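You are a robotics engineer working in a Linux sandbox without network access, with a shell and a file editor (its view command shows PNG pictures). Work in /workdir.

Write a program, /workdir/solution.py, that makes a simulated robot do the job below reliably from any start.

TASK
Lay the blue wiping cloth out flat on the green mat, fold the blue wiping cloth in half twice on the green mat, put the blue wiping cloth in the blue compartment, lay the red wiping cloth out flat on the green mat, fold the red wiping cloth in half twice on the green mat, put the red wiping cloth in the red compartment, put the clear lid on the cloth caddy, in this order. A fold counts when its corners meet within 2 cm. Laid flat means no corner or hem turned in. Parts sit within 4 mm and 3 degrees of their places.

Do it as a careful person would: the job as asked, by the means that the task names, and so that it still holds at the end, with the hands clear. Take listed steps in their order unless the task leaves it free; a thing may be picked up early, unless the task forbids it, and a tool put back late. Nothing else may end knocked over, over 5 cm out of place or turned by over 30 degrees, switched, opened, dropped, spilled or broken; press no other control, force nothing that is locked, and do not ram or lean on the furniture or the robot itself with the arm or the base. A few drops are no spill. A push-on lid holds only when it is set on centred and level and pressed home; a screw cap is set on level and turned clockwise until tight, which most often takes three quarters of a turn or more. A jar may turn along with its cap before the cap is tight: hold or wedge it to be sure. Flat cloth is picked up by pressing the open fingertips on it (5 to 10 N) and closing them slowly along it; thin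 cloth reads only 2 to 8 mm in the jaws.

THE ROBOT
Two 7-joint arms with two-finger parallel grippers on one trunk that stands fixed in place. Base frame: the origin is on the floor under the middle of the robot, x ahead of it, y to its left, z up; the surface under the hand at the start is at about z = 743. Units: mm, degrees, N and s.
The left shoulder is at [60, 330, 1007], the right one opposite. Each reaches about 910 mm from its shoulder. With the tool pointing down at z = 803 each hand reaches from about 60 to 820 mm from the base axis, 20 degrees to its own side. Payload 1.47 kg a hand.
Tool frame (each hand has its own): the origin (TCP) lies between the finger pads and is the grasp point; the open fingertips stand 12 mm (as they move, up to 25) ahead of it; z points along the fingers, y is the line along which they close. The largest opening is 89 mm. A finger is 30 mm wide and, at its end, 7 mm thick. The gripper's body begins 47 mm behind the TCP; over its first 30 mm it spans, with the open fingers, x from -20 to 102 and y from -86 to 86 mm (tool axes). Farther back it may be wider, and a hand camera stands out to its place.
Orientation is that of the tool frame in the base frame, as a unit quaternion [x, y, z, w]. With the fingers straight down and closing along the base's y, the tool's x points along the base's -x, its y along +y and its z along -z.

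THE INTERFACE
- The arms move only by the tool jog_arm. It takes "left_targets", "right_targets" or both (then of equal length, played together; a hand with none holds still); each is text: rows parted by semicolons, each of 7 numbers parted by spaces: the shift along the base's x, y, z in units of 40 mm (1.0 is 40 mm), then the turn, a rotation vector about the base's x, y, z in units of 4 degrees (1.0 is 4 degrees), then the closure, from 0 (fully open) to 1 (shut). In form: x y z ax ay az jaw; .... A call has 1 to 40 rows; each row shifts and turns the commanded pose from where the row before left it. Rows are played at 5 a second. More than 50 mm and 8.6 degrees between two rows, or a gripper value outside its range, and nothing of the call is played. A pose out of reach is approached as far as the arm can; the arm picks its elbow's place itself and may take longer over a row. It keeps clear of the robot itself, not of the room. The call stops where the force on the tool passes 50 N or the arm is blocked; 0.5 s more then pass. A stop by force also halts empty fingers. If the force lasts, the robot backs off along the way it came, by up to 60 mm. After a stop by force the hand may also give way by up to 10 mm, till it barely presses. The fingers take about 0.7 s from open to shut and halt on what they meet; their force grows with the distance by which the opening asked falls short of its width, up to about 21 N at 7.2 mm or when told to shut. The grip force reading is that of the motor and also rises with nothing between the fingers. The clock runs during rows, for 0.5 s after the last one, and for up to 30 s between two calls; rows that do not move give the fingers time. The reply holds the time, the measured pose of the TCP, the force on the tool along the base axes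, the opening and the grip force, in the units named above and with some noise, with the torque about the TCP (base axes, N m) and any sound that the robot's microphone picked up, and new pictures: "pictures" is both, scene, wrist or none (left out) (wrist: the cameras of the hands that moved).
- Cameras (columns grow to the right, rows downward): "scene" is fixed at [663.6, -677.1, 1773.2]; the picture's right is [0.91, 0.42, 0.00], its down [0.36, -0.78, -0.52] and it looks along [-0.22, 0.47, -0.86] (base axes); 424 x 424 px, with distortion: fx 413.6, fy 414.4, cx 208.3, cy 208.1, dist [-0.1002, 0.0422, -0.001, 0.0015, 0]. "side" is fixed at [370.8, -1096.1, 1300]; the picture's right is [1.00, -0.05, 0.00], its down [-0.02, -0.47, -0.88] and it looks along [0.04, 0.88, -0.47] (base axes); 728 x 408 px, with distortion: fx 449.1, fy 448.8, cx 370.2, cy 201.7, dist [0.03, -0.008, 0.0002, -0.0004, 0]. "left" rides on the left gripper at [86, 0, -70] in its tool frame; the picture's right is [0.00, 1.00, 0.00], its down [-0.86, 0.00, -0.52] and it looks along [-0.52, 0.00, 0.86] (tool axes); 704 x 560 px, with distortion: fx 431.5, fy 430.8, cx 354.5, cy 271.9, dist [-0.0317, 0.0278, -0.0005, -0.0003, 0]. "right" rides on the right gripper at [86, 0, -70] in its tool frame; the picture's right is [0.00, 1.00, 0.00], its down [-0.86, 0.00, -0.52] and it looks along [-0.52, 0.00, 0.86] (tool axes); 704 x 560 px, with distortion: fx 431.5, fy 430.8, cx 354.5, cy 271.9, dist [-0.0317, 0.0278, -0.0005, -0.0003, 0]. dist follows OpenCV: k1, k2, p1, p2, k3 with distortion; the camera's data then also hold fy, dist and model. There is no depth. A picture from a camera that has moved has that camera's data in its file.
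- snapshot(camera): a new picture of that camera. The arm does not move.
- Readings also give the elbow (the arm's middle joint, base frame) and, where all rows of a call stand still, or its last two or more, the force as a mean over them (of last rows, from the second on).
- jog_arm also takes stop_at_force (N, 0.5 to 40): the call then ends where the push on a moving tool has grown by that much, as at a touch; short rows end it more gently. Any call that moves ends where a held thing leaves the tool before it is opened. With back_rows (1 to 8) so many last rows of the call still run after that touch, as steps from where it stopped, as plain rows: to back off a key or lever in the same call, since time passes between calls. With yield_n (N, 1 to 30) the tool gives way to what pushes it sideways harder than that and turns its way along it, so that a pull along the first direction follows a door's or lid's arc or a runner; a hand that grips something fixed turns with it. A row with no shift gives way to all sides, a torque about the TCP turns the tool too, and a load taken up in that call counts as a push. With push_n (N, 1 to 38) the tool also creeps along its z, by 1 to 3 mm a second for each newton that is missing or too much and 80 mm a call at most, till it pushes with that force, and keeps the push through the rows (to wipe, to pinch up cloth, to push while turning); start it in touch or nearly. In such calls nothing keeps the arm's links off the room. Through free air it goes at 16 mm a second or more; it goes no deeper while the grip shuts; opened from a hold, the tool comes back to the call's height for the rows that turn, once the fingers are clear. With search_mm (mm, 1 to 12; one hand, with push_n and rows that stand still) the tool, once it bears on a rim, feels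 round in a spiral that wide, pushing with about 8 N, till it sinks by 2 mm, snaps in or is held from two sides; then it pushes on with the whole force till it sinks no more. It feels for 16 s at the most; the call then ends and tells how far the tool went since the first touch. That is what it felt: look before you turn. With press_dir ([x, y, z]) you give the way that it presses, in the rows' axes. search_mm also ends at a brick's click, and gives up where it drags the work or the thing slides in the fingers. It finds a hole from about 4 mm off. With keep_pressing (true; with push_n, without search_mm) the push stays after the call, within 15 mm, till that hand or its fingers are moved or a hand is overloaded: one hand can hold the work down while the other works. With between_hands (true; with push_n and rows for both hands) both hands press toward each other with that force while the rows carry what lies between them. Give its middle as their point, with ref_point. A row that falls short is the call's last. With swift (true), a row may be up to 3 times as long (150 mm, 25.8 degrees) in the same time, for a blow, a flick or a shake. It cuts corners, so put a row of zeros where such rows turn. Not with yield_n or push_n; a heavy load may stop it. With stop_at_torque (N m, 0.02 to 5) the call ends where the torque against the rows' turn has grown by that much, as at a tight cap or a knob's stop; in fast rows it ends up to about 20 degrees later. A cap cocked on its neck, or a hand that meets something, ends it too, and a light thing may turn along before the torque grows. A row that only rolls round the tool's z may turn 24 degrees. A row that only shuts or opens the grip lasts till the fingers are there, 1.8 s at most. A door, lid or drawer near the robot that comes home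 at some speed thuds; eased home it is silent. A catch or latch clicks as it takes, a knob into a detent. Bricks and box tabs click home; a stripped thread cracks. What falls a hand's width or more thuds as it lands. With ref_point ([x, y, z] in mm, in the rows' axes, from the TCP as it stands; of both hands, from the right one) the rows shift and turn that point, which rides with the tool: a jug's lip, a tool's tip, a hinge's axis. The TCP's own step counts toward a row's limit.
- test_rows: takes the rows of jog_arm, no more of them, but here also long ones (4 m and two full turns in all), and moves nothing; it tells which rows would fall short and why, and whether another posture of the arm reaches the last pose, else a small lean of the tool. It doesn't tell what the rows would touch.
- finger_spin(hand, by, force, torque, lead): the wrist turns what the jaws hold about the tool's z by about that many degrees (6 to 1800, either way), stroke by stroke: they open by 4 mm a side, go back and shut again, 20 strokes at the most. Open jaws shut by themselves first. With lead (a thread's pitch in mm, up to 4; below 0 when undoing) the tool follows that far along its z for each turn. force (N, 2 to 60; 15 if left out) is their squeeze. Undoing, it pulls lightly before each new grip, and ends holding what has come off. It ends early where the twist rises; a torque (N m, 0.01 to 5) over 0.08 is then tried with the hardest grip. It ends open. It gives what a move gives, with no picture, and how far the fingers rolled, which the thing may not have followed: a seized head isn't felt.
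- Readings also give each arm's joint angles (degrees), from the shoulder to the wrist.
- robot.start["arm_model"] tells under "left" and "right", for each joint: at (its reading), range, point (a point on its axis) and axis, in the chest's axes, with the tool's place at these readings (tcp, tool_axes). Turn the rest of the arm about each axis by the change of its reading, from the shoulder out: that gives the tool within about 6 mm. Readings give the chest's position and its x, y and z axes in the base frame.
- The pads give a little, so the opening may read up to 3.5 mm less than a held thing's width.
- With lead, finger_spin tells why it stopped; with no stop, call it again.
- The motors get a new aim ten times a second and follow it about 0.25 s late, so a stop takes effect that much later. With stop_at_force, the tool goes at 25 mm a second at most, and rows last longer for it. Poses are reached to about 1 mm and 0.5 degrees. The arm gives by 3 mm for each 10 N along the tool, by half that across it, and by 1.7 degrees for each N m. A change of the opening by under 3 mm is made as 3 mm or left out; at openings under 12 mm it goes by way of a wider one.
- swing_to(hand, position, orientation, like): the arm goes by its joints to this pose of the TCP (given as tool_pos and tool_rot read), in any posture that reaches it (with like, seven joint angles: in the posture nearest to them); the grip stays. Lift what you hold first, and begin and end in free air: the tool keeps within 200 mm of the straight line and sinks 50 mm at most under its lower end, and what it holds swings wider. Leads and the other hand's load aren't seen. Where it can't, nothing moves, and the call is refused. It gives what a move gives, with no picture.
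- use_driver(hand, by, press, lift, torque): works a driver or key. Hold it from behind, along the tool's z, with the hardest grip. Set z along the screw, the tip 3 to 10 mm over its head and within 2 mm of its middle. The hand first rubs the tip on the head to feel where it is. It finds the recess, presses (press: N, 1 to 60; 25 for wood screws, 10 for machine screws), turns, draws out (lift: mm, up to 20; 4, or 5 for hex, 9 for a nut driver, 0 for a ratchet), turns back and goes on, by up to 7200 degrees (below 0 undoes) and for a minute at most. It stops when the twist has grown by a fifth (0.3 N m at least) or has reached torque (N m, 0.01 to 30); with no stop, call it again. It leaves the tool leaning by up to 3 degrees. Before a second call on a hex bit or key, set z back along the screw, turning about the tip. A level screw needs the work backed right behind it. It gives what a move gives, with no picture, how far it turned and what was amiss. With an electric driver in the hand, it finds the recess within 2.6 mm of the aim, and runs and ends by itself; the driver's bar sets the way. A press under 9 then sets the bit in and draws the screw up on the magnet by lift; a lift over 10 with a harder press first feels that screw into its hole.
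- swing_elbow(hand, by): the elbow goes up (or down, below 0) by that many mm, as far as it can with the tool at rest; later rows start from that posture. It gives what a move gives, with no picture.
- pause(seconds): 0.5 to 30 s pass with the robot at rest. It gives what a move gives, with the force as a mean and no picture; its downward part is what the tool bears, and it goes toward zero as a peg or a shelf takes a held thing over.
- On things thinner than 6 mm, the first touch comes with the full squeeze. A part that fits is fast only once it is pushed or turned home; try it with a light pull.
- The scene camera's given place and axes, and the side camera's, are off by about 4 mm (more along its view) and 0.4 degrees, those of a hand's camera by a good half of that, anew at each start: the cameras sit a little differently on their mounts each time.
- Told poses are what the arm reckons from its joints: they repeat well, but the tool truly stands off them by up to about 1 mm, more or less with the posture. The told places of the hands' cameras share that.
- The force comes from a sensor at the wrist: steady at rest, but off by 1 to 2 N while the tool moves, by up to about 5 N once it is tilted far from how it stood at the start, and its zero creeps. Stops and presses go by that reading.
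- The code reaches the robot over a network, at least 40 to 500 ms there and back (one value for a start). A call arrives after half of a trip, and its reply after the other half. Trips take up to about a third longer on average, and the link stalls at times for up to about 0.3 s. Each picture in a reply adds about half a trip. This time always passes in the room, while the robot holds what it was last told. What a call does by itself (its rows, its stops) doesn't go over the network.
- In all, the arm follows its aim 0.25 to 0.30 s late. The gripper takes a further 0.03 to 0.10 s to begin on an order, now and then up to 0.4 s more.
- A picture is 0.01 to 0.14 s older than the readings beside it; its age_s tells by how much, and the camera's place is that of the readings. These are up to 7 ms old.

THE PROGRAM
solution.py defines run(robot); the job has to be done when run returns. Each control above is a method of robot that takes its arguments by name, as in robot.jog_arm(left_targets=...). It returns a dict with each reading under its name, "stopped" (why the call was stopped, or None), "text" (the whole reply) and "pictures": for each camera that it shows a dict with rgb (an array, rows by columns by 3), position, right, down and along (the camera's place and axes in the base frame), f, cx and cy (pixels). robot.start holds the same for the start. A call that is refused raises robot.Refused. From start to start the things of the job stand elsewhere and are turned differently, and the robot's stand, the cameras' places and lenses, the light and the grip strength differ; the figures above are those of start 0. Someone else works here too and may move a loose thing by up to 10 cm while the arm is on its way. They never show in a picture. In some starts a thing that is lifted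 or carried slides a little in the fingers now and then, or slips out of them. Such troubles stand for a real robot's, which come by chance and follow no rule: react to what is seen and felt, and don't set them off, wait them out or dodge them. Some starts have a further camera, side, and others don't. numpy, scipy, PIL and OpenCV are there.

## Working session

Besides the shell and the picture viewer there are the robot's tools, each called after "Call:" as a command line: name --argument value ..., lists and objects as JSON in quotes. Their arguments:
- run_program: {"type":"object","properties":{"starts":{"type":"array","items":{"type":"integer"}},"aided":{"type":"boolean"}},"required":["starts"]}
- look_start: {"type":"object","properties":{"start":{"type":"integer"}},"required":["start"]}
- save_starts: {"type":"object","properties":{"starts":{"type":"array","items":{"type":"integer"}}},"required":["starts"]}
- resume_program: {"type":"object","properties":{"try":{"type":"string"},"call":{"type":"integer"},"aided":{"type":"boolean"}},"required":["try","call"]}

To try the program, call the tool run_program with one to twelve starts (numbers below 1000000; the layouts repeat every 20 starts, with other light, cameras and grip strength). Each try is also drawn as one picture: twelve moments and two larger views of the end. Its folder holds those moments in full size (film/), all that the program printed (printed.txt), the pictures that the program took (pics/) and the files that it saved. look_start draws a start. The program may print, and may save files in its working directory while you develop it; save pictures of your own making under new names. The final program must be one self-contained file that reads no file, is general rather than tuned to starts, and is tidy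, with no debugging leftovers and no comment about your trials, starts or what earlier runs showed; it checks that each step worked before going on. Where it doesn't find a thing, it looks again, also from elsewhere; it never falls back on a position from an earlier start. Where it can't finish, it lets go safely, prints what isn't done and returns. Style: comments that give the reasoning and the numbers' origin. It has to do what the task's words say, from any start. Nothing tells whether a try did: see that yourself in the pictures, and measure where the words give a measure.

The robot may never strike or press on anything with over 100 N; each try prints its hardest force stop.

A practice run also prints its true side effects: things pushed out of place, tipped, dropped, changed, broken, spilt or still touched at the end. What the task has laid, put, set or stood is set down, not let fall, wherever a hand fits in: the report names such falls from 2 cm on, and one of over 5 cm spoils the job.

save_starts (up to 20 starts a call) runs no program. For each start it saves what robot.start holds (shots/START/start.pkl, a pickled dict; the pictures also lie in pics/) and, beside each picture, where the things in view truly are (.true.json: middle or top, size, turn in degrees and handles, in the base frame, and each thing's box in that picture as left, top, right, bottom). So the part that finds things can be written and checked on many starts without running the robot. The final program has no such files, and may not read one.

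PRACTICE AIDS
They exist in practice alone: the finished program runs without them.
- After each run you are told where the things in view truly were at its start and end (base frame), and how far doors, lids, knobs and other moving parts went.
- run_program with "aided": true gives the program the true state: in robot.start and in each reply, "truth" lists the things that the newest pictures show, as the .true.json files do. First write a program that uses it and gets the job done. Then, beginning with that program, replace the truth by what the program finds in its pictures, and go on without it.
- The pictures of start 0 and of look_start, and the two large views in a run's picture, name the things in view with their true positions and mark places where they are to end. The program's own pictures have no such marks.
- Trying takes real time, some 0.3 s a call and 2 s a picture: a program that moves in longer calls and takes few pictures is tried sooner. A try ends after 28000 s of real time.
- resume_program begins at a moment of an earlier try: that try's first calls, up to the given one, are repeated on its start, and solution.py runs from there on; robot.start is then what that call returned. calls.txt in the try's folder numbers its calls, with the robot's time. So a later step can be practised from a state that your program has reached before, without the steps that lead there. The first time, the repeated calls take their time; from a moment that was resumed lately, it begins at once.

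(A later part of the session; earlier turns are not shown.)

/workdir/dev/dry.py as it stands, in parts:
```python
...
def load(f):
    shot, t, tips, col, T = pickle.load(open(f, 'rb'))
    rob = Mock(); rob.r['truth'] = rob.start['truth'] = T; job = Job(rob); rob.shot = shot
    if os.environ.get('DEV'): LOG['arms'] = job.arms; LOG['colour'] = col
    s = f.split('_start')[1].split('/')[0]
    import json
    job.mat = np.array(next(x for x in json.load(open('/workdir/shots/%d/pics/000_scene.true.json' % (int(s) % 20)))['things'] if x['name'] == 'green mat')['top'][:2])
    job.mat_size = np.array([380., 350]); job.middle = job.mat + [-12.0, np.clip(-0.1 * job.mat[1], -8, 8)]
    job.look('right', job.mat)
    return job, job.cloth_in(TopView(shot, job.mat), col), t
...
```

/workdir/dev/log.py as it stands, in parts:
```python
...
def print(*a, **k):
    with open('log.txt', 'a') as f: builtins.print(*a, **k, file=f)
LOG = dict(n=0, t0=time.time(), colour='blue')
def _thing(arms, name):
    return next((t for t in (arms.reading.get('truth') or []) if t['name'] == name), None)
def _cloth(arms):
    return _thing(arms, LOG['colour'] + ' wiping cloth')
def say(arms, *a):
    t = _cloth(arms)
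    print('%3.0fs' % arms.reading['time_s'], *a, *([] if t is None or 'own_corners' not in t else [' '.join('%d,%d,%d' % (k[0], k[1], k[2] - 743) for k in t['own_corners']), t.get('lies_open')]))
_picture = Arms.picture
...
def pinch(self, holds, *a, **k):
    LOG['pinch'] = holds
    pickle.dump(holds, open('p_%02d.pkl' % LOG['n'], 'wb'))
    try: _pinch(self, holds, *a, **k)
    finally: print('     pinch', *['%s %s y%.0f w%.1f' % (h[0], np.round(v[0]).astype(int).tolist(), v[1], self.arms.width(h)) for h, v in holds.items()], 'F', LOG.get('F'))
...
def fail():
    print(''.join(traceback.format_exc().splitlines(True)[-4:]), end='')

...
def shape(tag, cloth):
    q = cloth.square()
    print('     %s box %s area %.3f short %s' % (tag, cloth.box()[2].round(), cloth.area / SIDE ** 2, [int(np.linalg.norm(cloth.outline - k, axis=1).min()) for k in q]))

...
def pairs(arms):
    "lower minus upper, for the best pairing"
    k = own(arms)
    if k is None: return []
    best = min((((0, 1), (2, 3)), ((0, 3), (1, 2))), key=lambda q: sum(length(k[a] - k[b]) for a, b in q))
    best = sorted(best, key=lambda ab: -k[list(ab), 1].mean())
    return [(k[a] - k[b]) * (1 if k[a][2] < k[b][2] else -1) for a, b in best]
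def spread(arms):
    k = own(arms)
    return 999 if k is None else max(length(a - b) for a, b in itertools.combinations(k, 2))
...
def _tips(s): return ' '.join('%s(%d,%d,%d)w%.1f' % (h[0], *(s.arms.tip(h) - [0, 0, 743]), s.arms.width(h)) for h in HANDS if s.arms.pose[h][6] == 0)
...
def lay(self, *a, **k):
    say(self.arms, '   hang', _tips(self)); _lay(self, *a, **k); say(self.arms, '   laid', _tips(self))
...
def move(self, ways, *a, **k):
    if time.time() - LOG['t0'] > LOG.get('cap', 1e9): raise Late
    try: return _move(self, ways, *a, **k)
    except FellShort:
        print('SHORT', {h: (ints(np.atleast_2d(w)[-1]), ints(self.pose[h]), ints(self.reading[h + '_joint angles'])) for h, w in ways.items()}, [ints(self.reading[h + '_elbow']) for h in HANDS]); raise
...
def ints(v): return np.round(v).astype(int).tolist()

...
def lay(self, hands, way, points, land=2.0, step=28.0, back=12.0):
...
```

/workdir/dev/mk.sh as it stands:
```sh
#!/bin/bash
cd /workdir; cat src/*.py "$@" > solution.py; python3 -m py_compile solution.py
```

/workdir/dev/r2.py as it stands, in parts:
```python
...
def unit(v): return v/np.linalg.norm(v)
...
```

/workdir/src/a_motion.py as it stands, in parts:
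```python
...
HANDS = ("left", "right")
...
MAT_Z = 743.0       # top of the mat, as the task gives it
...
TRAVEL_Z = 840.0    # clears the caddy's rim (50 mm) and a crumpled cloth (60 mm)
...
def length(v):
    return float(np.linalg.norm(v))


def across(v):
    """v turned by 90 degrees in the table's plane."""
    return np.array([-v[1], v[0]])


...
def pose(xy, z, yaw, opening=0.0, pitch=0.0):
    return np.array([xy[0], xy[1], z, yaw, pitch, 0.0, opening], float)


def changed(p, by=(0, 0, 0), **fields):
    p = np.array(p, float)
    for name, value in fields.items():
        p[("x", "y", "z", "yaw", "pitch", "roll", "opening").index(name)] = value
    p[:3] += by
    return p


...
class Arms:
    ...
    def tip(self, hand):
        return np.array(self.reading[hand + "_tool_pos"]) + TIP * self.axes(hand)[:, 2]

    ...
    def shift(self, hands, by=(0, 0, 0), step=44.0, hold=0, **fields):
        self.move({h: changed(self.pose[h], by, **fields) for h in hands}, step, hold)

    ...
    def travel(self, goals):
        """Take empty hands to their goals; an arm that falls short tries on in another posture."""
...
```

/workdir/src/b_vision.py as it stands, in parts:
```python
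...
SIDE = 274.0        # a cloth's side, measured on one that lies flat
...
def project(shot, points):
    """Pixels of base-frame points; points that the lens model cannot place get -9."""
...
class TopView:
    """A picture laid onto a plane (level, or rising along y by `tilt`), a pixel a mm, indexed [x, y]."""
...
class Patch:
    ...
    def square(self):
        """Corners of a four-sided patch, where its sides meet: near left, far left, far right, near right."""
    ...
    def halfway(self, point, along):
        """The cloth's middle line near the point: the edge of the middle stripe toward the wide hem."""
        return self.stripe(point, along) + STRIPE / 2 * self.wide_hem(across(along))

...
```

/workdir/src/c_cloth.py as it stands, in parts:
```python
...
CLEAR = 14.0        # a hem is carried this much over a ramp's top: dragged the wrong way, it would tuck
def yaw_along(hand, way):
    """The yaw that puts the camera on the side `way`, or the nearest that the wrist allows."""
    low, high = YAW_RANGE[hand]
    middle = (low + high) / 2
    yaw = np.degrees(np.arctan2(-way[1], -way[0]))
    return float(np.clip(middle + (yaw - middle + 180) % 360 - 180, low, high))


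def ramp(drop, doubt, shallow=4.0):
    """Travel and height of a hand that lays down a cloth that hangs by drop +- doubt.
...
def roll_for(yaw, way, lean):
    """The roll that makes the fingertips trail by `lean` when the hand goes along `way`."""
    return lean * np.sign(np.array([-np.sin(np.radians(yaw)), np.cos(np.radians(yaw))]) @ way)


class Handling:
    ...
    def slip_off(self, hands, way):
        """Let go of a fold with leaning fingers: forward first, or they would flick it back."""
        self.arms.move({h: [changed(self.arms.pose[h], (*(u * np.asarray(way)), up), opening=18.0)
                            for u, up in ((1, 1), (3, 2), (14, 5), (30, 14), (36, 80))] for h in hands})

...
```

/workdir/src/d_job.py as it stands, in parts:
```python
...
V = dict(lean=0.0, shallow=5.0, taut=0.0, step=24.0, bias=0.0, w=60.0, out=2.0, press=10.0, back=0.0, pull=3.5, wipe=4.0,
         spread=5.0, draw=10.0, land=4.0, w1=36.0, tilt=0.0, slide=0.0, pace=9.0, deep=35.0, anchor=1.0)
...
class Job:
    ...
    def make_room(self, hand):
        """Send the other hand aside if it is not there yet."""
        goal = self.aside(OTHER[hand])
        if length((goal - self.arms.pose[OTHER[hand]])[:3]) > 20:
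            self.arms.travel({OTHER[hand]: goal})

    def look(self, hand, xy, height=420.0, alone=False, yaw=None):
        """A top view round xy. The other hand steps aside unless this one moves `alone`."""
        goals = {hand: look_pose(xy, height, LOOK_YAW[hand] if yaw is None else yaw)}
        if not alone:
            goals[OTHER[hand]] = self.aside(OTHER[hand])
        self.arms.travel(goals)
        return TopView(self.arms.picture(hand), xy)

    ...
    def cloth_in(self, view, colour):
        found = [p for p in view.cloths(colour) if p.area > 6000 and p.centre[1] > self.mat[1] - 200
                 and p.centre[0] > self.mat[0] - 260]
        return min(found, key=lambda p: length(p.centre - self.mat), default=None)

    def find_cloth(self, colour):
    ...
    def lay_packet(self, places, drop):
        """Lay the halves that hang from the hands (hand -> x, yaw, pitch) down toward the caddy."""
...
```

```bash
cd /workdir; grep -n -B3 -A3 -E " 14[56]\.[0-9] s| 1(19|20)\.[0-9] s" runs/028_start17/calls.txt | head -50; grep -E " 17[67]\.[0-9] s| 15[45]\.[0-9] s" runs/028_start0/calls.txt; sed -n 1,60p runs/028_start17/log.txt | cut -c1-200 | tail -32; python3 - <<'E'
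import pickle
shot,t,tips,col,T=pickle.load(open('/workdir/runs/028_start17/k_11.pkl','rb'))
print(t)
E
```

```text
43-43 109.7 s jog_arm
44-44 115.0 s jog_arm
45-45 117.8 s jog_arm
46:46 120.5 s jog_arm
47:47 120.6 s snapshot
48-48 123.2 s jog_arm
49-49 127.7 s jog_arm
50-50 129.2 s jog_arm
--
53-53 135.7 s jog_arm
54-54 139.8 s jog_arm
55-55 141.6 s jog_arm
56:56 146.3 s jog_arm
57:57 146.4 s snapshot
58-58 151.9 s jog_arm
59-59 153.4 s jog_arm
60-60 154.8 s jog_arm
66 155.0 s jog_arm
67 155.1 s snapshot
74 177.1 s jog_arm
75 177.1 s snapshot
     pinch l [579, 183] y178 w2.7 r [374, 190] y-182 w2.4 F [(4.4, 2.0), (2.7, 1.2)]
110s    hang l(748,189,267)w2.7 r(750,-14,267)w2.7 741,-54,253 740,-43,36 757,205,31 744,212,252 0.09
115s    laid l(409,189,1)w2.7 r(409,-12,2)w2.7 397,-51,10 644,-55,1 640,218,1 395,213,1 0.89
118s << lay_by_hem 357,-54,5 625,-64,1 635,206,1 363,215,1 0.97
H spread=6 draw=5 0.97
120s pic 9 right 357,-54,5 625,-64,1 635,206,1 363,215,1 0.97
     seen sides [270, 267, 274, 269] cut 6 dent 5 skew 2 area 0.926 at [495, 77] -2
120s FLAT [0.1 2. ] skew 2 357,-54,5 625,-64,1 635,206,1 363,215,1 0.97
120s >> fold_first 357,-54,5 625,-64,1 635,206,1 363,215,1 0.97
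     pinch l [496, 189] y88 w2.4 r [489, -33] y-272 w2.4 F [(6.1, 1.3), (6.1, 1.1)]
136s    hang l(308,201,150)w2.4 r(309,-24,150)w2.4 291,-50,35 303,-48,24 314,222,24 293,222,33 0.12
140s    laid l(498,200,14)w2.4 r(501,-24,14)w2.4 388,-51,6 385,-51,1 384,222,1 384,221,3 0.48
146s pic 10 right 388,-51,6 385,-51,1 384,222,1 384,221,3 0.5
     seen sides [137, 275, 137, 274] cut 5 dent 3 skew -2 area 0.480 at [454, 87] +0
R1 lean=35 shallow=3 taut=3 step=24 bias=0 land=10 [[0, 1, -2], [-3, 0, -5]] sides [137, 275, 137, 274] cut 5 dent 3 skew -2 area 0.480 at [454, 87] +0
146s >> fold_second 388,-51,6 385,-51,1 384,222,1 384,221,3 0.5
     pinch l [493, 90] y181 w10.5 r [412, 89] y1 w9.5 F [(9.7, 4.0), (9.1, 4.4)]
163s    hang l(492,300,148)w10.5 r(412,300,148)w3.7 394,287,18 412,314,-2 400,314,27 386,320,43 0.09
167s    laid l(492,36,13)w10.5 r(413,36,15)w4.1 378,149,1 404,177,1 389,150,6 380,137,7 0.27
172s    hang l(492,300,148)w10.5 r(412,300,148)w3.1 390,293,18 415,305,-2 398,311,26 385,319,44 0.08
175s    laid l(492,36,10)w10.5 r(414,37,14)w3.1 377,145,1 403,174,4 387,148,6 378,133,6 0.26
180s    hang l(491,300,148)w10.5 r(412,300,148)w3.1 389,297,20 414,295,-2 397,303,25 384,310,42 0.07
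186s    laid l(492,37,13)w10.5 r(413,37,15)w3.1 376,141,1 402,171,4 386,145,6 377,129,6 0.25
194s pic 11 right 380,142,1 409,170,4 391,145,6 381,131,6 0.28
     seen sides [133, 146, 143, 157] cut 17 dent 14 skew -3 area 0.270 at [453, 84] +0
R2 lean=35 shallow=5 w=54 press=13 taut=0 bias=2 land=2 tilt=0 pace=9 48 [[-10, -5, -3], [19, 23, 0], [1, -2, 2], [-9, -16, 2]] sides [133, 146, 143, 157] cut 17 dent 14 skew -3 area 0.270 at [453, 84
     pinch r [451, 24] y-179 w3.1 F [(5.3, 0.6)]
207s    hang r(454,233,145)w3.1 390,210,22 416,226,2 407,233,29 404,239,49 0.07
211s    laid r(455,36,5)w3.1 383,152,1 415,177,5 406,154,5 402,138,6 0.26
215s pic 12 right 384,149,1 416,174,5 408,148,6 404,128,6 0.3
     seen sides [143, 158, 140, 163] cut 15 dent 14 skew -9 area 0.290 at [457, 84] -6
RR deep=40 out=8 anchor=0.5 press=8 lean=0 shallow=3 land=6 step=24 48 [[-19, -1, -4], [13, 24, 0], [5, -2, 2], [1, -22, 2]] sides [143, 158, 140, 163] cut 15 dent 14 skew -9 area 0.290 at [457, 84] -
{'name': 'blue wiping cloth', 'centre': [451.0, 80.0, 748.0], 'corners': [[517.0, 10.0, 744.0], [529.0, 146.0, 752.0], [409.0, 170.0, 747.0], [384.0, 9.0, 751.0]], 'top_z': 766.0, 'own_corners': [[380.0, 142.0, 744.0], [409.0, 170.0, 747.0], [391.0, 145.0, 749.0], [381.0, 131.0, 749.0]], 'lies_open': 0.28}
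```

```bash
cd /workdir
cat > dev/x0.py <<'E'

# ---- resume harness
def begin(robot, colour='blue', error=None):
    job = Job(robot); arms = LOG['arms'] = job.arms; LOG['colour'] = colour
    job.mat = np.array(_thing(arms, 'green mat')['top'][:2]); job.mat_size = np.array([380., 350])
    job.middle = job.mat + [-12.0, np.clip(-0.1 * job.mat[1], -8, 8)]; job.caddy = job.mat + [0, -300]
    job.places[colour] = job.mat
    if error: arms.camera_error = {h: np.array(e) for h, e in zip(('right', 'left'), error)}
    return job, arms, job.hands
E17 = ([1.52, 0.96], [-0.27, -1.9]); E0 = ([3.22, -2.26], [-2.34, 1.75])
CROPS = []
def peek(arms, tag, hands=HANDS):
    "own camera's view of the jaws"
    say(arms, tag, _tips(arms_of(arms)))
    for h in hands:
        s = _picture(arms, h); u, v = project(s, arms.tip(h)).astype(int)
        im = s['rgb'][max(v - 130, 0):v + 170, u - 170:u + 170, ::-1].copy(); im = cv2.resize(im, (340, 300))
        cv2.putText(im, '%s %s' % (tag, h[0]), (4, 14), 0, 0.5, (0, 255, 255), 1); CROPS.append(im)
    tile()
def top(job, tag, hand='right', xy=None, height=330.0):
    v = job.look(hand, job.mat if xy is None else xy, height); t = _cloth(job.arms)
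    c = np.array(t['centre'][:2]); w = TopView(v.shot, c, (150, 170)); im = w.rgb[:, :, ::-1].copy()
    for k in t['own_corners']: cv2.circle(im, (int(k[1] - w.origin[1]), int(k[0] - w.origin[0])), 3, (0, 255, 255), 1)
    cv2.putText(im, tag, (4, 14), 0, 0.5, (0, 255, 255), 1); CROPS.append(im); tile()
    say(job.arms, tag, 'SPREAD %.0f' % spread(job.arms), [ints(q) for q in pairs(job.arms)])
    return job.cloth_in(v, LOG['colour'])
def tile(cols=4):
    ims = CROPS + [np.zeros_like(CROPS[0])] * (-len(CROPS) % cols)
    cv2.imwrite('crops.png', np.vstack([np.hstack(ims[i:i + cols]) for i in range(0, len(ims), cols)]))
class arms_of:
    def __init__(s, arms): s.arms = arms
E
cat > dev/x1.py <<'E'
def run(robot):
    job, arms, hands = begin(robot, error=E17)
    try:
        cloth = job.find_cloth('blue')
        nl, fl, fr, nr = cloth.square()
        line = unit(fl - nl); inward = -across(line)     # line: along the left end, inward: toward -y
        W, OUT = 40.0, 4.0
        side = {'left': 1, 'right': -1}
        spots = {'left': fl - 20 * line, 'right': nl + 20 * line}
        pitch = {h: -20.0 for h in HANDS}
        holds = {h: (spots[h] + (W / 2 - OUT) * inward, yaw_along(h, side[h] * line)) for h in HANDS}
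        arms.travel({h: pose(xy + 70 * side[h] * line, TRAVEL_Z, yaw, W, pitch[h]) for h, (xy, yaw) in holds.items()})
        hands.pinch(holds, W, 8.0, MAT_Z, pitch, slide=inward, pace=6.0)
        peek(arms, 'pinched')
        at = {h: arms.pose[h].copy() for h in HANDS}
        goal = {'left': fr - 20 * line, 'right': nr + 20 * line}
        def way(h, parts):
            return [changed(at[h], (*(u * (goal[h] - at[h][:2])), 0), z=MAT_Z + z) for u, z in parts]
        arms.move({h: way(h, ((0.15, 55), (0.42, 100))) for h in HANDS}, 20.0)
        peek(arms, 'apex')
        arms.move({h: way(h, ((0.55, 95), (0.8, 55), (1.0, 18), (1.0, 10))) for h in HANDS}, 20.0)
        peek(arms, 'laid')
        arms.shift(HANDS, opening=30.0, hold=2)
        peek(arms, 'open')
        arms.shift(HANDS, (0, 0, 40), 10.0)
        peek(arms, 'up')
        arms.move({h: changed(arms.pose[h], (60 * s, 0, 50)) for h, s in side.items()})
        top(job, 'end')
    except Exception: fail()
E
DEV="dev/log.py dev/x0.py dev/x1.py" python3 dev/dry.py "run(job.robot)" runs/028_start17/k_10.pkl; tail -5 /tmp/dry/log.txt; dev/mk.sh dev/log.py dev/x0.py dev/x1.py
```

```text
uns/028_start17/k_10.pkl ok 0s
 32s laid l(503,-47,10)w2.0 r(406,-48,9)w2.0 388,-51,6 385,-51,1 384,222,1 384,221,3 0.5
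 34s open  388,-51,6 385,-51,1 384,222,1 384,221,3 0.5
 35s up  388,-51,6 385,-51,1 384,222,1 384,221,3 0.5
 41s pic 3 right 388,-51,6 385,-51,1 384,222,1 384,221,3 0.5
 41s end SPREAD 273 [[0, 1, -2], [-3, 0, -5]] 388,-51,6 385,-51,1 384,222,1 384,221,3 0.5
```

Call:
resume_program --try "028_start17" --call 57 --aided true

```text
start 17: the program ran to its end; ended at 176 s after 24 calls; force stops 0; side effects: none; picture: runs/029_start17/film.png
truly, at the start (base frame, mm): blue wiping cloth middle [405.0, 321.0, 760.0], its own corners [[373.0, 414.0, 741.0], [381.0, 323.0, 741.0], [357.0, 247.0, 753.0], [505.0, 359.0, 742.0]], 28% lying open; green mat top [489.0, 95.0, 743.0], turned -90.0 degrees; blue compartment top [394.0, -210.0, 744.0], turned -90.0 degrees; red wiping cloth middle [690.0, 369.0, 758.0], its own corners [[601.0, 394.0, 756.0], [668.0, 355.0, 741.0], [662.0, 307.0, 744.0], [713.0, 466.0, 741.0]], 24% lying open; red compartment top [575.0, -210.0, 744.0], turned -90.0 degrees; clear lid middle [540.0, -446.0, 758.0], turned 99.0 degrees; cloth caddy middle [484.0, -210.0, 765.0], turned -90.0 degrees
truly, at the end (base frame, mm): blue wiping cloth middle [450.0, 9.0, 749.0], its own corners [[375.0, -28.0, 749.0], [373.0, -29.0, 744.0], [412.0, 25.0, 750.0], [388.0, -60.0, 762.0]], 27% lying open; green mat top [489.0, 95.0, 743.0], turned -90.0 degrees; blue compartment top [394.0, -210.0, 744.0], turned -90.0 degrees; red wiping cloth middle [690.0, 369.0, 758.0], its own corners [[601.0, 394.0, 756.0], [668.0, 355.0, 741.0], [662.0, 307.0, 744.0], [713.0, 466.0, 741.0]], 24% lying open; red compartment top [575.0, -210.0, 744.0], turned -90.0 degrees; clear lid middle [540.0, -446.0, 758.0], turned 99.0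 degrees; cloth caddy middle [484.0, -210.0, 765.0], turned -90.0 degrees
```

```bash
cd /workdir; cat runs/029_start17/log.txt
```

```text
clock 07:01:32
147s pic 1 right 388,-51,6 385,-51,1 384,222,1 384,221,3 0.5
     seen sides [137, 275, 137, 274] cut 5 dent 3 skew -2 area 0.480 at [454, 87] +0
     pinch l [501, 209] y181 w4.8 r [404, 207] y1 w2.4 F [(6.4, 5.2), (5.9, 6.6)]
160s pinched l(501,188,21)w4.8 r(404,187,22)w2.4 377,-38,7 375,-42,1 394,227,1 392,190,10 0.47
162s apex l(502,88,99)w4.8 r(405,87,100)w2.4 378,-38,6 375,-42,1 454,111,9 392,93,91 0.3
165s laid l(503,-50,11)w4.8 r(406,-50,10)w2.4 374,-41,6 373,-43,1 405,9,7 393,-43,4 0.24
167s open  375,-27,6 373,-29,1 411,26,7 395,-29,6 0.26
169s up  375,-28,6 373,-29,1 412,25,7 388,-60,19 0.27
176s pic 2 right 375,-28,6 373,-29,1 412,25,7 388,-60,19 0.27
176s end SPREAD 89 [[24, 85, -12], [-2, -1, -5]] 375,-28,6 373,-29,1 412,25,7 388,-60,19 0.27
```

View /workdir/runs/029_start17/crops.png

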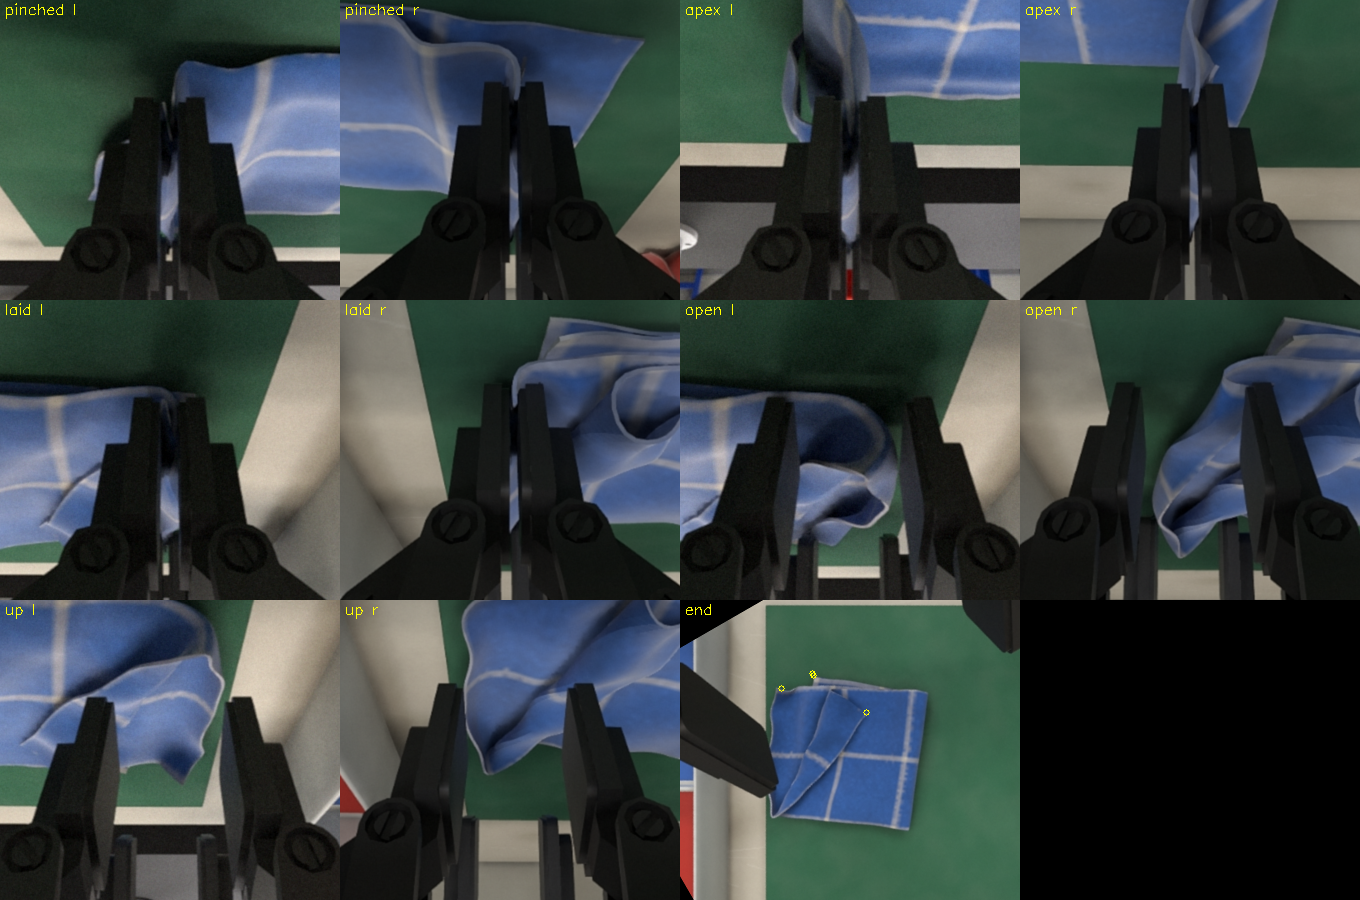

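```bash
cd /workdir
cat > dev/x1.py <<'E'
def far_peek(arms, tag, h, at):
    say(arms, tag, _tips(arms_of(arms)))
    s = _picture(arms, h); u, v = project(s, np.array(at, float)).astype(int); u = np.clip(u, 200, 504); v = np.clip(v, 176, 384)
    im = cv2.resize(s['rgb'][v - 176:v + 176, u - 200:u + 200, ::-1].copy(), (340, 300))
    cv2.putText(im, '%s %s' % (tag, h[0]), (4, 14), 0, 0.5, (0, 255, 255), 1); CROPS.append(im); tile()
def run(robot):
    job, arms, hands = begin(robot, error=E17)
    try:
        cloth = job.find_cloth('blue')
        ends = cloth.square()
        far, near = (ends[1] + ends[2]) / 2, (ends[0] + ends[3]) / 2
        line = unit(far - near)
        far, near = (cloth.halfway(p, line) for p in (far - 29 * line, near + 27 * line))
        line = unit(far - near); A = far + 11 * line
        ya, yb = yaw_along('left', line), yaw_along('right', -line)
        arms.travel({'right': pose(near - 110 * line, MAT_Z + 50, yb, 89.0, -35.0)})
        hands.pinch({'left': (A, ya)}, 60.0, 10.0, MAT_Z + 1, pace=6.0)
        at = [*near, 760]
        far_peek(arms, 'pinched', 'right', at)
        arms.shift(['left'], (0, 0, 15), pitch=-20.0)
        far_peek(arms, 'up15 lean', 'right', at)
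        arms.move({'right': [pose(near - 30 * line, MAT_Z + 50, yb, 70.0, -20.0), pose(near, MAT_Z + 40, yb, 70.0, -20.0), pose(near, MAT_Z + 8, yb, 70.0, -20.0)]}, 20.0)
        peek(arms, 'B down', ['right'])
        arms.move({'right': [changed(arms.pose['right'], (0, 0, 3), opening=w, yaw=yb + 0.6 * (k % 2)) for k, w in enumerate((55, 40, 25, 13, 0, 0, 0))]})
        peek(arms, 'B shut', ['right'])
        arms.move({'left': changed(arms.pose['left'], z=MAT_Z + 150), 'right': changed(arms.pose['right'], z=MAT_Z + 150)}, 30.0, hold=2)
        peek(arms, 'hang')
        V.update(lean=20, shallow=4, land=4, step=24)
        middle, half = (A + near) / 2, length(A - near) / 2
        job.lay_packet({h: (middle[0] + s * half, yaw_along(h, (s, 0)), -25.0) for h, s in (('left', 1), ('right', -1))}, SIDE / 2 - 18)
        peek(arms, 'laid')
        hands.slip_off(HANDS, (0, -1))
        arms.move({h: changed(arms.pose[h], (60 * s, 0, 30)) for h, s in (('left', 1), ('right', -1))})
        top(job, 'end')
    except Exception: fail()
E
DEV="dev/log.py dev/x0.py dev/x1.py" python3 dev/dry.py "run(job.robot)" runs/028_start17/k_10.pkl; tail -4 /tmp/dry/log.txt; dev/mk.sh dev/log.py dev/x0.py dev/x1.py
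```

```text
uns/028_start17/k_10.pkl ok 0s
 45s    laid l(504,34,13)w2.0 r(412,35,13)w2.0 388,-51,6 385,-51,1 384,222,1 384,221,3 0.5
 45s laid l(504,34,13)w2.0 r(412,35,13)w2.0 388,-51,6 385,-51,1 384,222,1 384,221,3 0.5
 53s pic 3 right 388,-51,6 385,-51,1 384,222,1 384,221,3 0.5
 53s end SPREAD 273 [[0, 1, -2], [-3, 0, -5]] 388,-51,6 385,-51,1 384,222,1 384,221,3 0.5
```

Call:
resume_program --try "028_start17" --call 57 --aided true

```text
start 17: the program ran to its end; ended at 189 s after 25 calls; force stops 0; side effects: none; picture: runs/030_start17/film.png
truly, at the start (base frame, mm): blue wiping cloth middle [405.0, 321.0, 760.0], its own corners [[373.0, 414.0, 741.0], [381.0, 323.0, 741.0], [357.0, 247.0, 753.0], [505.0, 359.0, 742.0]], 28% lying open; green mat top [489.0, 95.0, 743.0], turned -90.0 degrees; blue compartment top [394.0, -210.0, 744.0], turned -90.0 degrees; red wiping cloth middle [690.0, 369.0, 758.0], its own corners [[601.0, 394.0, 756.0], [668.0, 355.0, 741.0], [662.0, 307.0, 744.0], [713.0, 466.0, 741.0]], 24% lying open; red compartment top [575.0, -210.0, 744.0], turned -90.0 degrees; clear lid middle [540.0, -446.0, 758.0], turned 99.0 degrees; cloth caddy middle [484.0, -210.0, 765.0], turned -90.0 degrees
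truly, at the end (base frame, mm): blue wiping cloth middle [453.0, 50.0, 752.0], its own corners [[405.0, 105.0, 744.0], [405.0, 119.0, 746.0], [388.0, 118.0, 750.0], [388.0, 116.0, 752.0]], 25% lying open; green mat top [489.0, 95.0, 743.0], turned -90.0 degrees; blue compartment top [394.0, -210.0, 744.0], turned -90.0 degrees; red wiping cloth middle [690.0, 369.0, 758.0], its own corners [[601.0, 394.0, 756.0], [668.0, 355.0, 741.0], [662.0, 307.0, 744.0], [713.0, 466.0, 741.0]], 24% lying open; red compartment top [575.0, -210.0, 744.0], turned -90.0 degrees; clear lid middle [540.0, -446.0, 758.0], turned 99.0 degrees; cloth caddy middle [484.0, -210.0, 765.0], turned -90.0 degrees
```

```bash
cd /workdir; cat runs/030_start17/log.txt
```

```text
clock 07:13:40
147s pic 1 right 388,-51,6 385,-51,1 384,222,1 384,221,3 0.5
     seen sides [137, 275, 136, 274] cut 5 dent 3 skew -2 area 0.479 at [454, 87] +0
     pinch l [504, 88] y181 w4.8 F [(7.7, -1.8)]
163s pinched l(503,88,16)w4.8 411,-37,6 407,-39,1 407,210,1 407,209,3 0.42
164s up15 lean l(503,87,31)w4.8 409,-23,6 405,-24,1 404,197,1 404,196,3 0.37
167s B down l(503,87,31)w4.8 408,-20,6 404,-22,1 404,196,1 404,194,3 0.37
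169s B shut l(503,87,31)w4.8 r(411,86,11)w5.1 391,7,6 387,6,1 383,163,1 385,159,3 0.32
172s hang l(503,87,149)w4.8 r(411,87,150)w5.1 400,59,72 391,60,66 394,65,64 391,71,72 0.1
175s    hang l(503,263,145)w4.8 r(411,263,146)w5.1 405,244,65 397,246,59 400,252,58 394,254,70 0.1
179s    laid l(503,35,14)w4.8 r(411,35,14)w5.4 398,98,1 395,111,2 379,105,8 379,104,10 0.19
179s laid l(503,35,14)w4.8 r(411,35,14)w5.4 398,98,1 395,111,2 379,105,8 379,104,10 0.19
188s pic 2 right 405,105,1 405,119,3 388,118,7 388,116,9 0.25
188s end SPREAD 22 [[0, 2, -2], [0, -14, -2]] 405,105,1 405,119,3 388,118,7 388,116,9 0.25
```

View /workdir/runs/030_start17/crops.png

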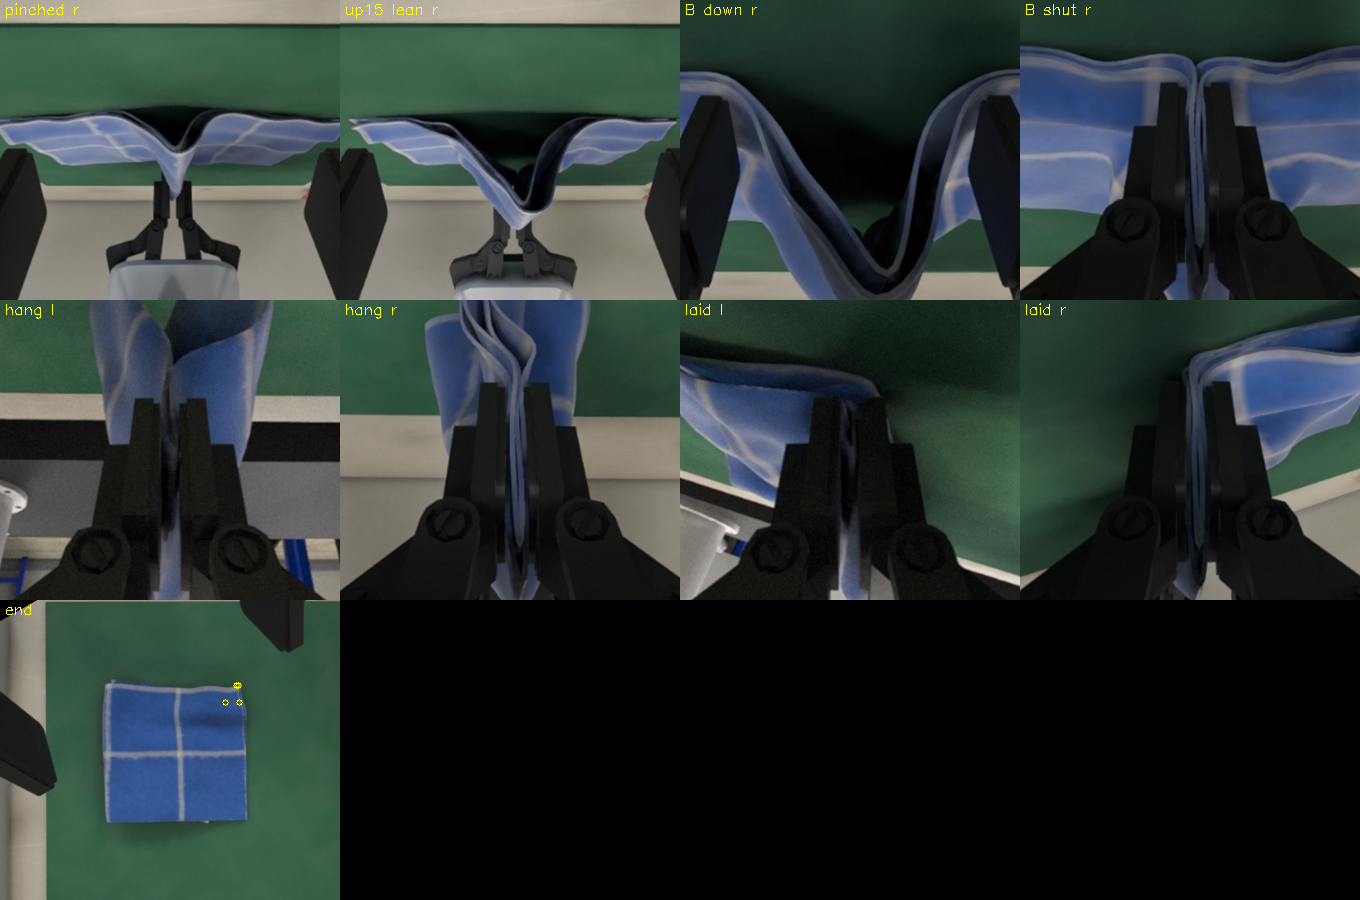

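```bash
cd /workdir
cat >> dev/x0.py <<'E'
def far_peek(arms, tag, h, at):
    say(arms, tag, _tips(arms_of(arms)))
    s = _picture(arms, h); u, v = project(s, np.array(at, float)).astype(int); u = np.clip(u, 200, 504); v = np.clip(v, 176, 384)
    im = cv2.resize(s['rgb'][v - 176:v + 176, u - 200:u + 200, ::-1].copy(), (340, 300))
    cv2.putText(im, '%s %s' % (tag, h[0]), (4, 14), 0, 0.5, (0, 255, 255), 1); CROPS.append(im); tile()
def variant():
    lines = open('/workdir/dev/queue.txt').read().strip().split('\n')
    if 'dry' not in os.getcwd(): open('/workdir/dev/queue.txt', 'w').write('\n'.join(lines[1:]))
    print('VARIANT', lines[0]); V.update(eval('dict(%s)' % lines[0]))
E
cat > dev/x1.py <<'E'
def run(robot):
    job, arms, hands = begin(robot, error=E17)
    V.update(lean=20, shallow=4, land=4, step=24, two=1, w=60, up=10, pa=-20, pb=-20, zb=8, inb=27, ina=18, pa0=0); variant()
    try:
        cloth = job.find_cloth('blue')
        ends = cloth.square()
        far, near = (ends[1] + ends[2]) / 2, (ends[0] + ends[3]) / 2
        line = unit(far - near)
        far, near = (cloth.halfway(p, line) for p in (far - 29 * line, near + 27 * line))
        line = unit(far - near); A = far + (29 - V['ina']) * line; B = near + (V['inb'] - 27) * line
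        ya, yb = yaw_along('left', line), yaw_along('right', -line)
        job.make_room('left')
        hands.pinch({'left': (A, ya)}, V['w'], 10.0, MAT_Z + 1, pitch={'left': V['pa0']}, pace=6.0)
        arms.shift(['left'], (0, 0, V['up']), pitch=V['pa'])
        say(arms, 'A', _tips(arms_of(arms)))
        places = {'left': (A[0], 180.0, V['pa'])}; deep = V['w'] / 2
        if V['two']:
            arms.travel({'right': pose(B - 40 * line, MAT_Z + 70, yb, 70.0, V['pb'])})
            arms.move({'right': [pose(B, MAT_Z + 45, yb, 70.0, V['pb']), pose(B, MAT_Z + V['zb'], yb, 70.0, V['pb'])] + [pose(B, MAT_Z + V['zb'] + 3, yb + 0.6 * (k % 2), w, V['pb']) for k, w in enumerate((55, 40, 25, 13, 0, 0, 0))]}, 20.0)
            peek(arms, 'B shut', ['right'])
            places['right'] = (A[0] - length(A - B), 0.0, V['pb'])
        points = ramp(SIDE / 2 - deep - 5, 15, V['shallow'])
        start = job.mat[1] + points[-1][0] - 60; ways = {}; low = min(arms.pose[h][2] for h in places)
        dz = {h: arms.pose[h][2] - low if V.get('keep') else 0 for h in places}
        for h, (x, yaw, pitch) in places.items():
            t = pose((x, start), MAT_Z + points[0][1] + CLEAR + dz[h], yaw, 0.0, pitch)
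            ways[h] = [changed(arms.pose[h], z=t[2]), changed(t, roll=roll_for(yaw, (0, -1), V['lean']))]
        arms.move(ways, 32.0, hold=3)
        if not V['two']:
            arms.travel({'right': pose((A[0] - 60, start - 260), MAT_Z + 60, -90.0, 89.0, -50.0)}) if 0 else None
        peek(arms, 'hang', places)
        hands.lay(places, (0, -1), points, land=V['land'] + max(abs(V['pa']), V['two'] * abs(V['pb'])) / 4 + V['lean'] / 6, step=V['step'], back=0)
        hands.slip_off(places, (0, -1))
        if V['two']: arms.move({h: changed(arms.pose[h], (60 * s, 0, 30)) for h, s in (('left', 1), ('right', -1))})
        top(job, 'end')
    except Exception: fail()
E
cat > dev/queue.txt <<'E'
two=0, w=85, pa=-10
two=1, w=60, up=0, pa=-12, pb=-28, zb=10
two=1, w=50, up=0, pa0=-20, pa=-20, pb=-20, zb=8, ina=24
E
cat > dev/cat.py <<'E'
import sys, glob, cv2, numpy as np, re
rows = []
for r in sys.argv[1:]:
    d = glob.glob('/workdir/runs/%s_*' % r)[0]
    for l in open(d + '/log.txt'):
        if not re.search(r'clock|pic \d|seen sides', l): print(l.rstrip()[:190])
    im = cv2.imread(d + '/crops.png')
    if im is not None: rows += [im[i:i + 300, j:j + 340] for i in range(0, im.shape[0], 300) for j in range(0, 1360, 340) if im[i:i + 300, j:j + 340].any()]
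rows += [rows[0] * 0] * (-len(rows) % 4)
cv2.imwrite('/workdir/t.png', cv2.resize(np.vstack([np.hstack(rows[i:i + 4]) for i in range(0, len(rows), 4)]), None, fx=0.8, fy=0.8, interpolation=cv2.INTER_AREA))
E
DEV="dev/log.py dev/x0.py dev/x1.py" python3 dev/dry.py "run(job.robot)" runs/028_start17/k_10.pkl; tail -2 /tmp/dry/log.txt; dev/mk.sh dev/log.py dev/x0.py dev/x1.py
```

```text
uns/028_start17/k_10.pkl ok 0s
 41s pic 3 right 388,-51,6 385,-51,1 384,222,1 384,221,3 0.5
 41s end SPREAD 273 [[0, 1, -2], [-3, 0, -5]] 388,-51,6 385,-51,1 384,222,1 384,221,3 0.5
```

Call:
resume_program --try "028_start17" --call 57 --aided true

```text
start 17: the program ran to its end; ended at 175 s after 14 calls; force stops 0; side effects: none; picture: runs/031_start17/film.png
truly, at the start (base frame, mm): blue wiping cloth middle [405.0, 321.0, 760.0], its own corners [[373.0, 414.0, 741.0], [381.0, 323.0, 741.0], [357.0, 247.0, 753.0], [505.0, 359.0, 742.0]], 28% lying open; green mat top [489.0, 95.0, 743.0], turned -90.0 degrees; blue compartment top [394.0, -210.0, 744.0], turned -90.0 degrees; red wiping cloth middle [690.0, 369.0, 758.0], its own corners [[601.0, 394.0, 756.0], [668.0, 355.0, 741.0], [662.0, 307.0, 744.0], [713.0, 466.0, 741.0]], 24% lying open; red compartment top [575.0, -210.0, 744.0], turned -90.0 degrees; clear lid middle [540.0, -446.0, 758.0], turned 99.0 degrees; cloth caddy middle [484.0, -210.0, 765.0], turned -90.0 degrees
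truly, at the end (base frame, mm): blue wiping cloth middle [467.0, 56.0, 757.0], its own corners [[480.0, 103.0, 754.0], [479.0, 113.0, 744.0], [436.0, 123.0, 744.0], [415.0, 126.0, 748.0]], 20% lying open; green mat top [489.0, 95.0, 743.0], turned -90.0 degrees; blue compartment top [394.0, -210.0, 744.0], turned -90.0 degrees; red wiping cloth middle [690.0, 369.0, 758.0], its own corners [[601.0, 394.0, 756.0], [668.0, 355.0, 741.0], [662.0, 307.0, 744.0], [713.0, 466.0, 741.0]], 24% lying open; red compartment top [575.0, -210.0, 744.0], turned -90.0 degrees; clear lid middle [540.0, -446.0, 758.0], turned 99.0 degrees; cloth caddy middle [484.0, -210.0, 765.0], turned -90.0 degrees
```

Call:
resume_program --try "028_start17" --call 57 --aided true

```text
start 17: the program ran to its end; ended at 189 s after 20 calls; force stops 0; side effects: none; picture: runs/032_start17/film.png
truly, at the start (base frame, mm): blue wiping cloth middle [405.0, 321.0, 760.0], its own corners [[373.0, 414.0, 741.0], [381.0, 323.0, 741.0], [357.0, 247.0, 753.0], [505.0, 359.0, 742.0]], 28% lying open; green mat top [489.0, 95.0, 743.0], turned -90.0 degrees; blue compartment top [394.0, -210.0, 744.0], turned -90.0 degrees; red wiping cloth middle [690.0, 369.0, 758.0], its own corners [[601.0, 394.0, 756.0], [668.0, 355.0, 741.0], [662.0, 307.0, 744.0], [713.0, 466.0, 741.0]], 24% lying open; red compartment top [575.0, -210.0, 744.0], turned -90.0 degrees; clear lid middle [540.0, -446.0, 758.0], turned 99.0 degrees; cloth caddy middle [484.0, -210.0, 765.0], turned -90.0 degrees
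truly, at the end (base frame, mm): blue wiping cloth middle [453.0, 72.0, 753.0], its own corners [[401.0, 131.0, 744.0], [398.0, 150.0, 745.0], [423.0, 147.0, 749.0], [408.0, 140.0, 747.0]], 26% lying open; green mat top [489.0, 95.0, 743.0], turned -90.0 degrees; blue compartment top [394.0, -210.0, 744.0], turned -90.0 degrees; red wiping cloth middle [690.0, 369.0, 758.0], its own corners [[601.0, 394.0, 756.0], [668.0, 355.0, 741.0], [662.0, 307.0, 744.0], [713.0, 466.0, 741.0]], 24% lying open; red compartment top [575.0, -210.0, 744.0], turned -90.0 degrees; clear lid middle [540.0, -446.0, 758.0], turned 99.0 degrees; cloth caddy middle [484.0, -210.0, 765.0], turned -90.0 degrees
```

Call:
resume_program --try "028_start17" --call 57 --aided true

```text
start 17: the program ran to its end; ended at 185 s after 20 calls; force stops 0; side effects: none; picture: runs/033_start17/film.png
truly, at the start (base frame, mm): blue wiping cloth middle [405.0, 321.0, 760.0], its own corners [[373.0, 414.0, 741.0], [381.0, 323.0, 741.0], [357.0, 247.0, 753.0], [505.0, 359.0, 742.0]], 28% lying open; green mat top [489.0, 95.0, 743.0], turned -90.0 degrees; blue compartment top [394.0, -210.0, 744.0], turned -90.0 degrees; red wiping cloth middle [690.0, 369.0, 758.0], its own corners [[601.0, 394.0, 756.0], [668.0, 355.0, 741.0], [662.0, 307.0, 744.0], [713.0, 466.0, 741.0]], 24% lying open; red compartment top [575.0, -210.0, 744.0], turned -90.0 degrees; clear lid middle [540.0, -446.0, 758.0], turned 99.0 degrees; cloth caddy middle [484.0, -210.0, 765.0], turned -90.0 degrees
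truly, at the end (base frame, mm): blue wiping cloth middle [450.0, 88.0, 748.0], its own corners [[384.0, 136.0, 744.0], [390.0, 158.0, 744.0], [386.0, 162.0, 745.0], [385.0, 154.0, 748.0]], 27% lying open; green mat top [489.0, 95.0, 743.0], turned -90.0 degrees; blue compartment top [394.0, -210.0, 744.0], turned -90.0 degrees; red wiping cloth middle [690.0, 369.0, 758.0], its own corners [[601.0, 394.0, 756.0], [668.0, 355.0, 741.0], [662.0, 307.0, 744.0], [713.0, 466.0, 741.0]], 24% lying open; red compartment top [575.0, -210.0, 744.0], turned -90.0 degrees; clear lid middle [540.0, -446.0, 758.0], turned 99.0 degrees; cloth caddy middle [484.0, -210.0, 765.0], turned -90.0 degrees
```

```bash
cd /workdir; python3 dev/cat.py 031 032 033
```

```text
VARIANT two=0, w=85, pa=-10
     pinch l [504, 88] y181 w4.8 F [(7.5, -9.5)]
162s A l(503,86,26)w4.8 420,-28,7 414,-35,1 415,198,1 415,197,3 0.37
165s hang l(503,241,118)w4.8 469,222,1 465,205,1 430,232,1 423,243,6 0.12
165s    hang l(503,241,118)w4.8 469,222,1 465,205,1 430,232,1 424,241,6 0.12
169s    laid l(503,33,9)w4.8 471,119,10 472,124,1 436,123,1 406,132,2 0.19
175s end SPREAD 69 [[21, -3, -4], [-1, 10, -10]] 480,103,11 479,113,1 436,123,1 415,126,5 0.2
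VARIANT two=1, w=60, up=0, pa=-12, pb=-28, zb=10
     pinch l [504, 88] y181 w9.5 F [(7.7, -2.0)]
163s A l(504,87,16)w9.5 408,-45,6 403,-48,1 407,211,1 407,209,3 0.44
172s B shut l(504,87,16)w9.5 r(412,87,14)w9.9 391,-30,6 386,-32,1 396,198,1 396,196,3 0.41
176s hang l(503,256,130)w3.7 r(412,257,131)w9.9 405,240,14 385,242,8 419,266,13 413,273,24 0.11
176s    hang l(503,256,130)w3.7 r(412,257,131)w9.9 405,239,14 385,239,8 419,265,13 413,272,23 0.11
181s    laid l(504,34,13)w3.7 r(412,35,15)w9.9 405,134,1 403,154,2 429,150,6 415,146,4 0.22
189s end SPREAD 28 [[-15, -7, -2], [3, -19, -1]] 401,131,1 398,150,2 423,147,6 408,140,4 0.26
VARIANT two=1, w=50, up=0, pa0=-20, pa=-20, pb=-20, zb=8, ina=24
     pinch l [498, 88] y181 w5.4 F [(7.8, 4.6)]
160s A l(498,87,21)w5.4 411,-50,6 407,-51,1 409,220,1 409,218,3 0.46
168s B shut l(498,87,21)w5.1 r(411,86,11)w4.1 399,-38,6 396,-41,1 397,211,1 397,208,3 0.44
172s hang l(498,262,135)w5.1 r(412,262,136)w4.1 400,255,10 392,264,1 396,270,1 395,274,14 0.08
172s    hang l(498,262,135)w5.1 r(412,262,136)w4.1 401,249,10 393,259,1 396,270,1 394,274,14 0.08
176s    laid l(498,34,12)w5.1 r(411,35,13)w4.1 385,135,1 390,158,1 386,161,2 385,153,5 0.25
185s end SPREAD 26 [[4, -4, -1], [-1, -18, -4]] 384,136,1 390,158,1 386,162,2 385,154,5 0.27
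```

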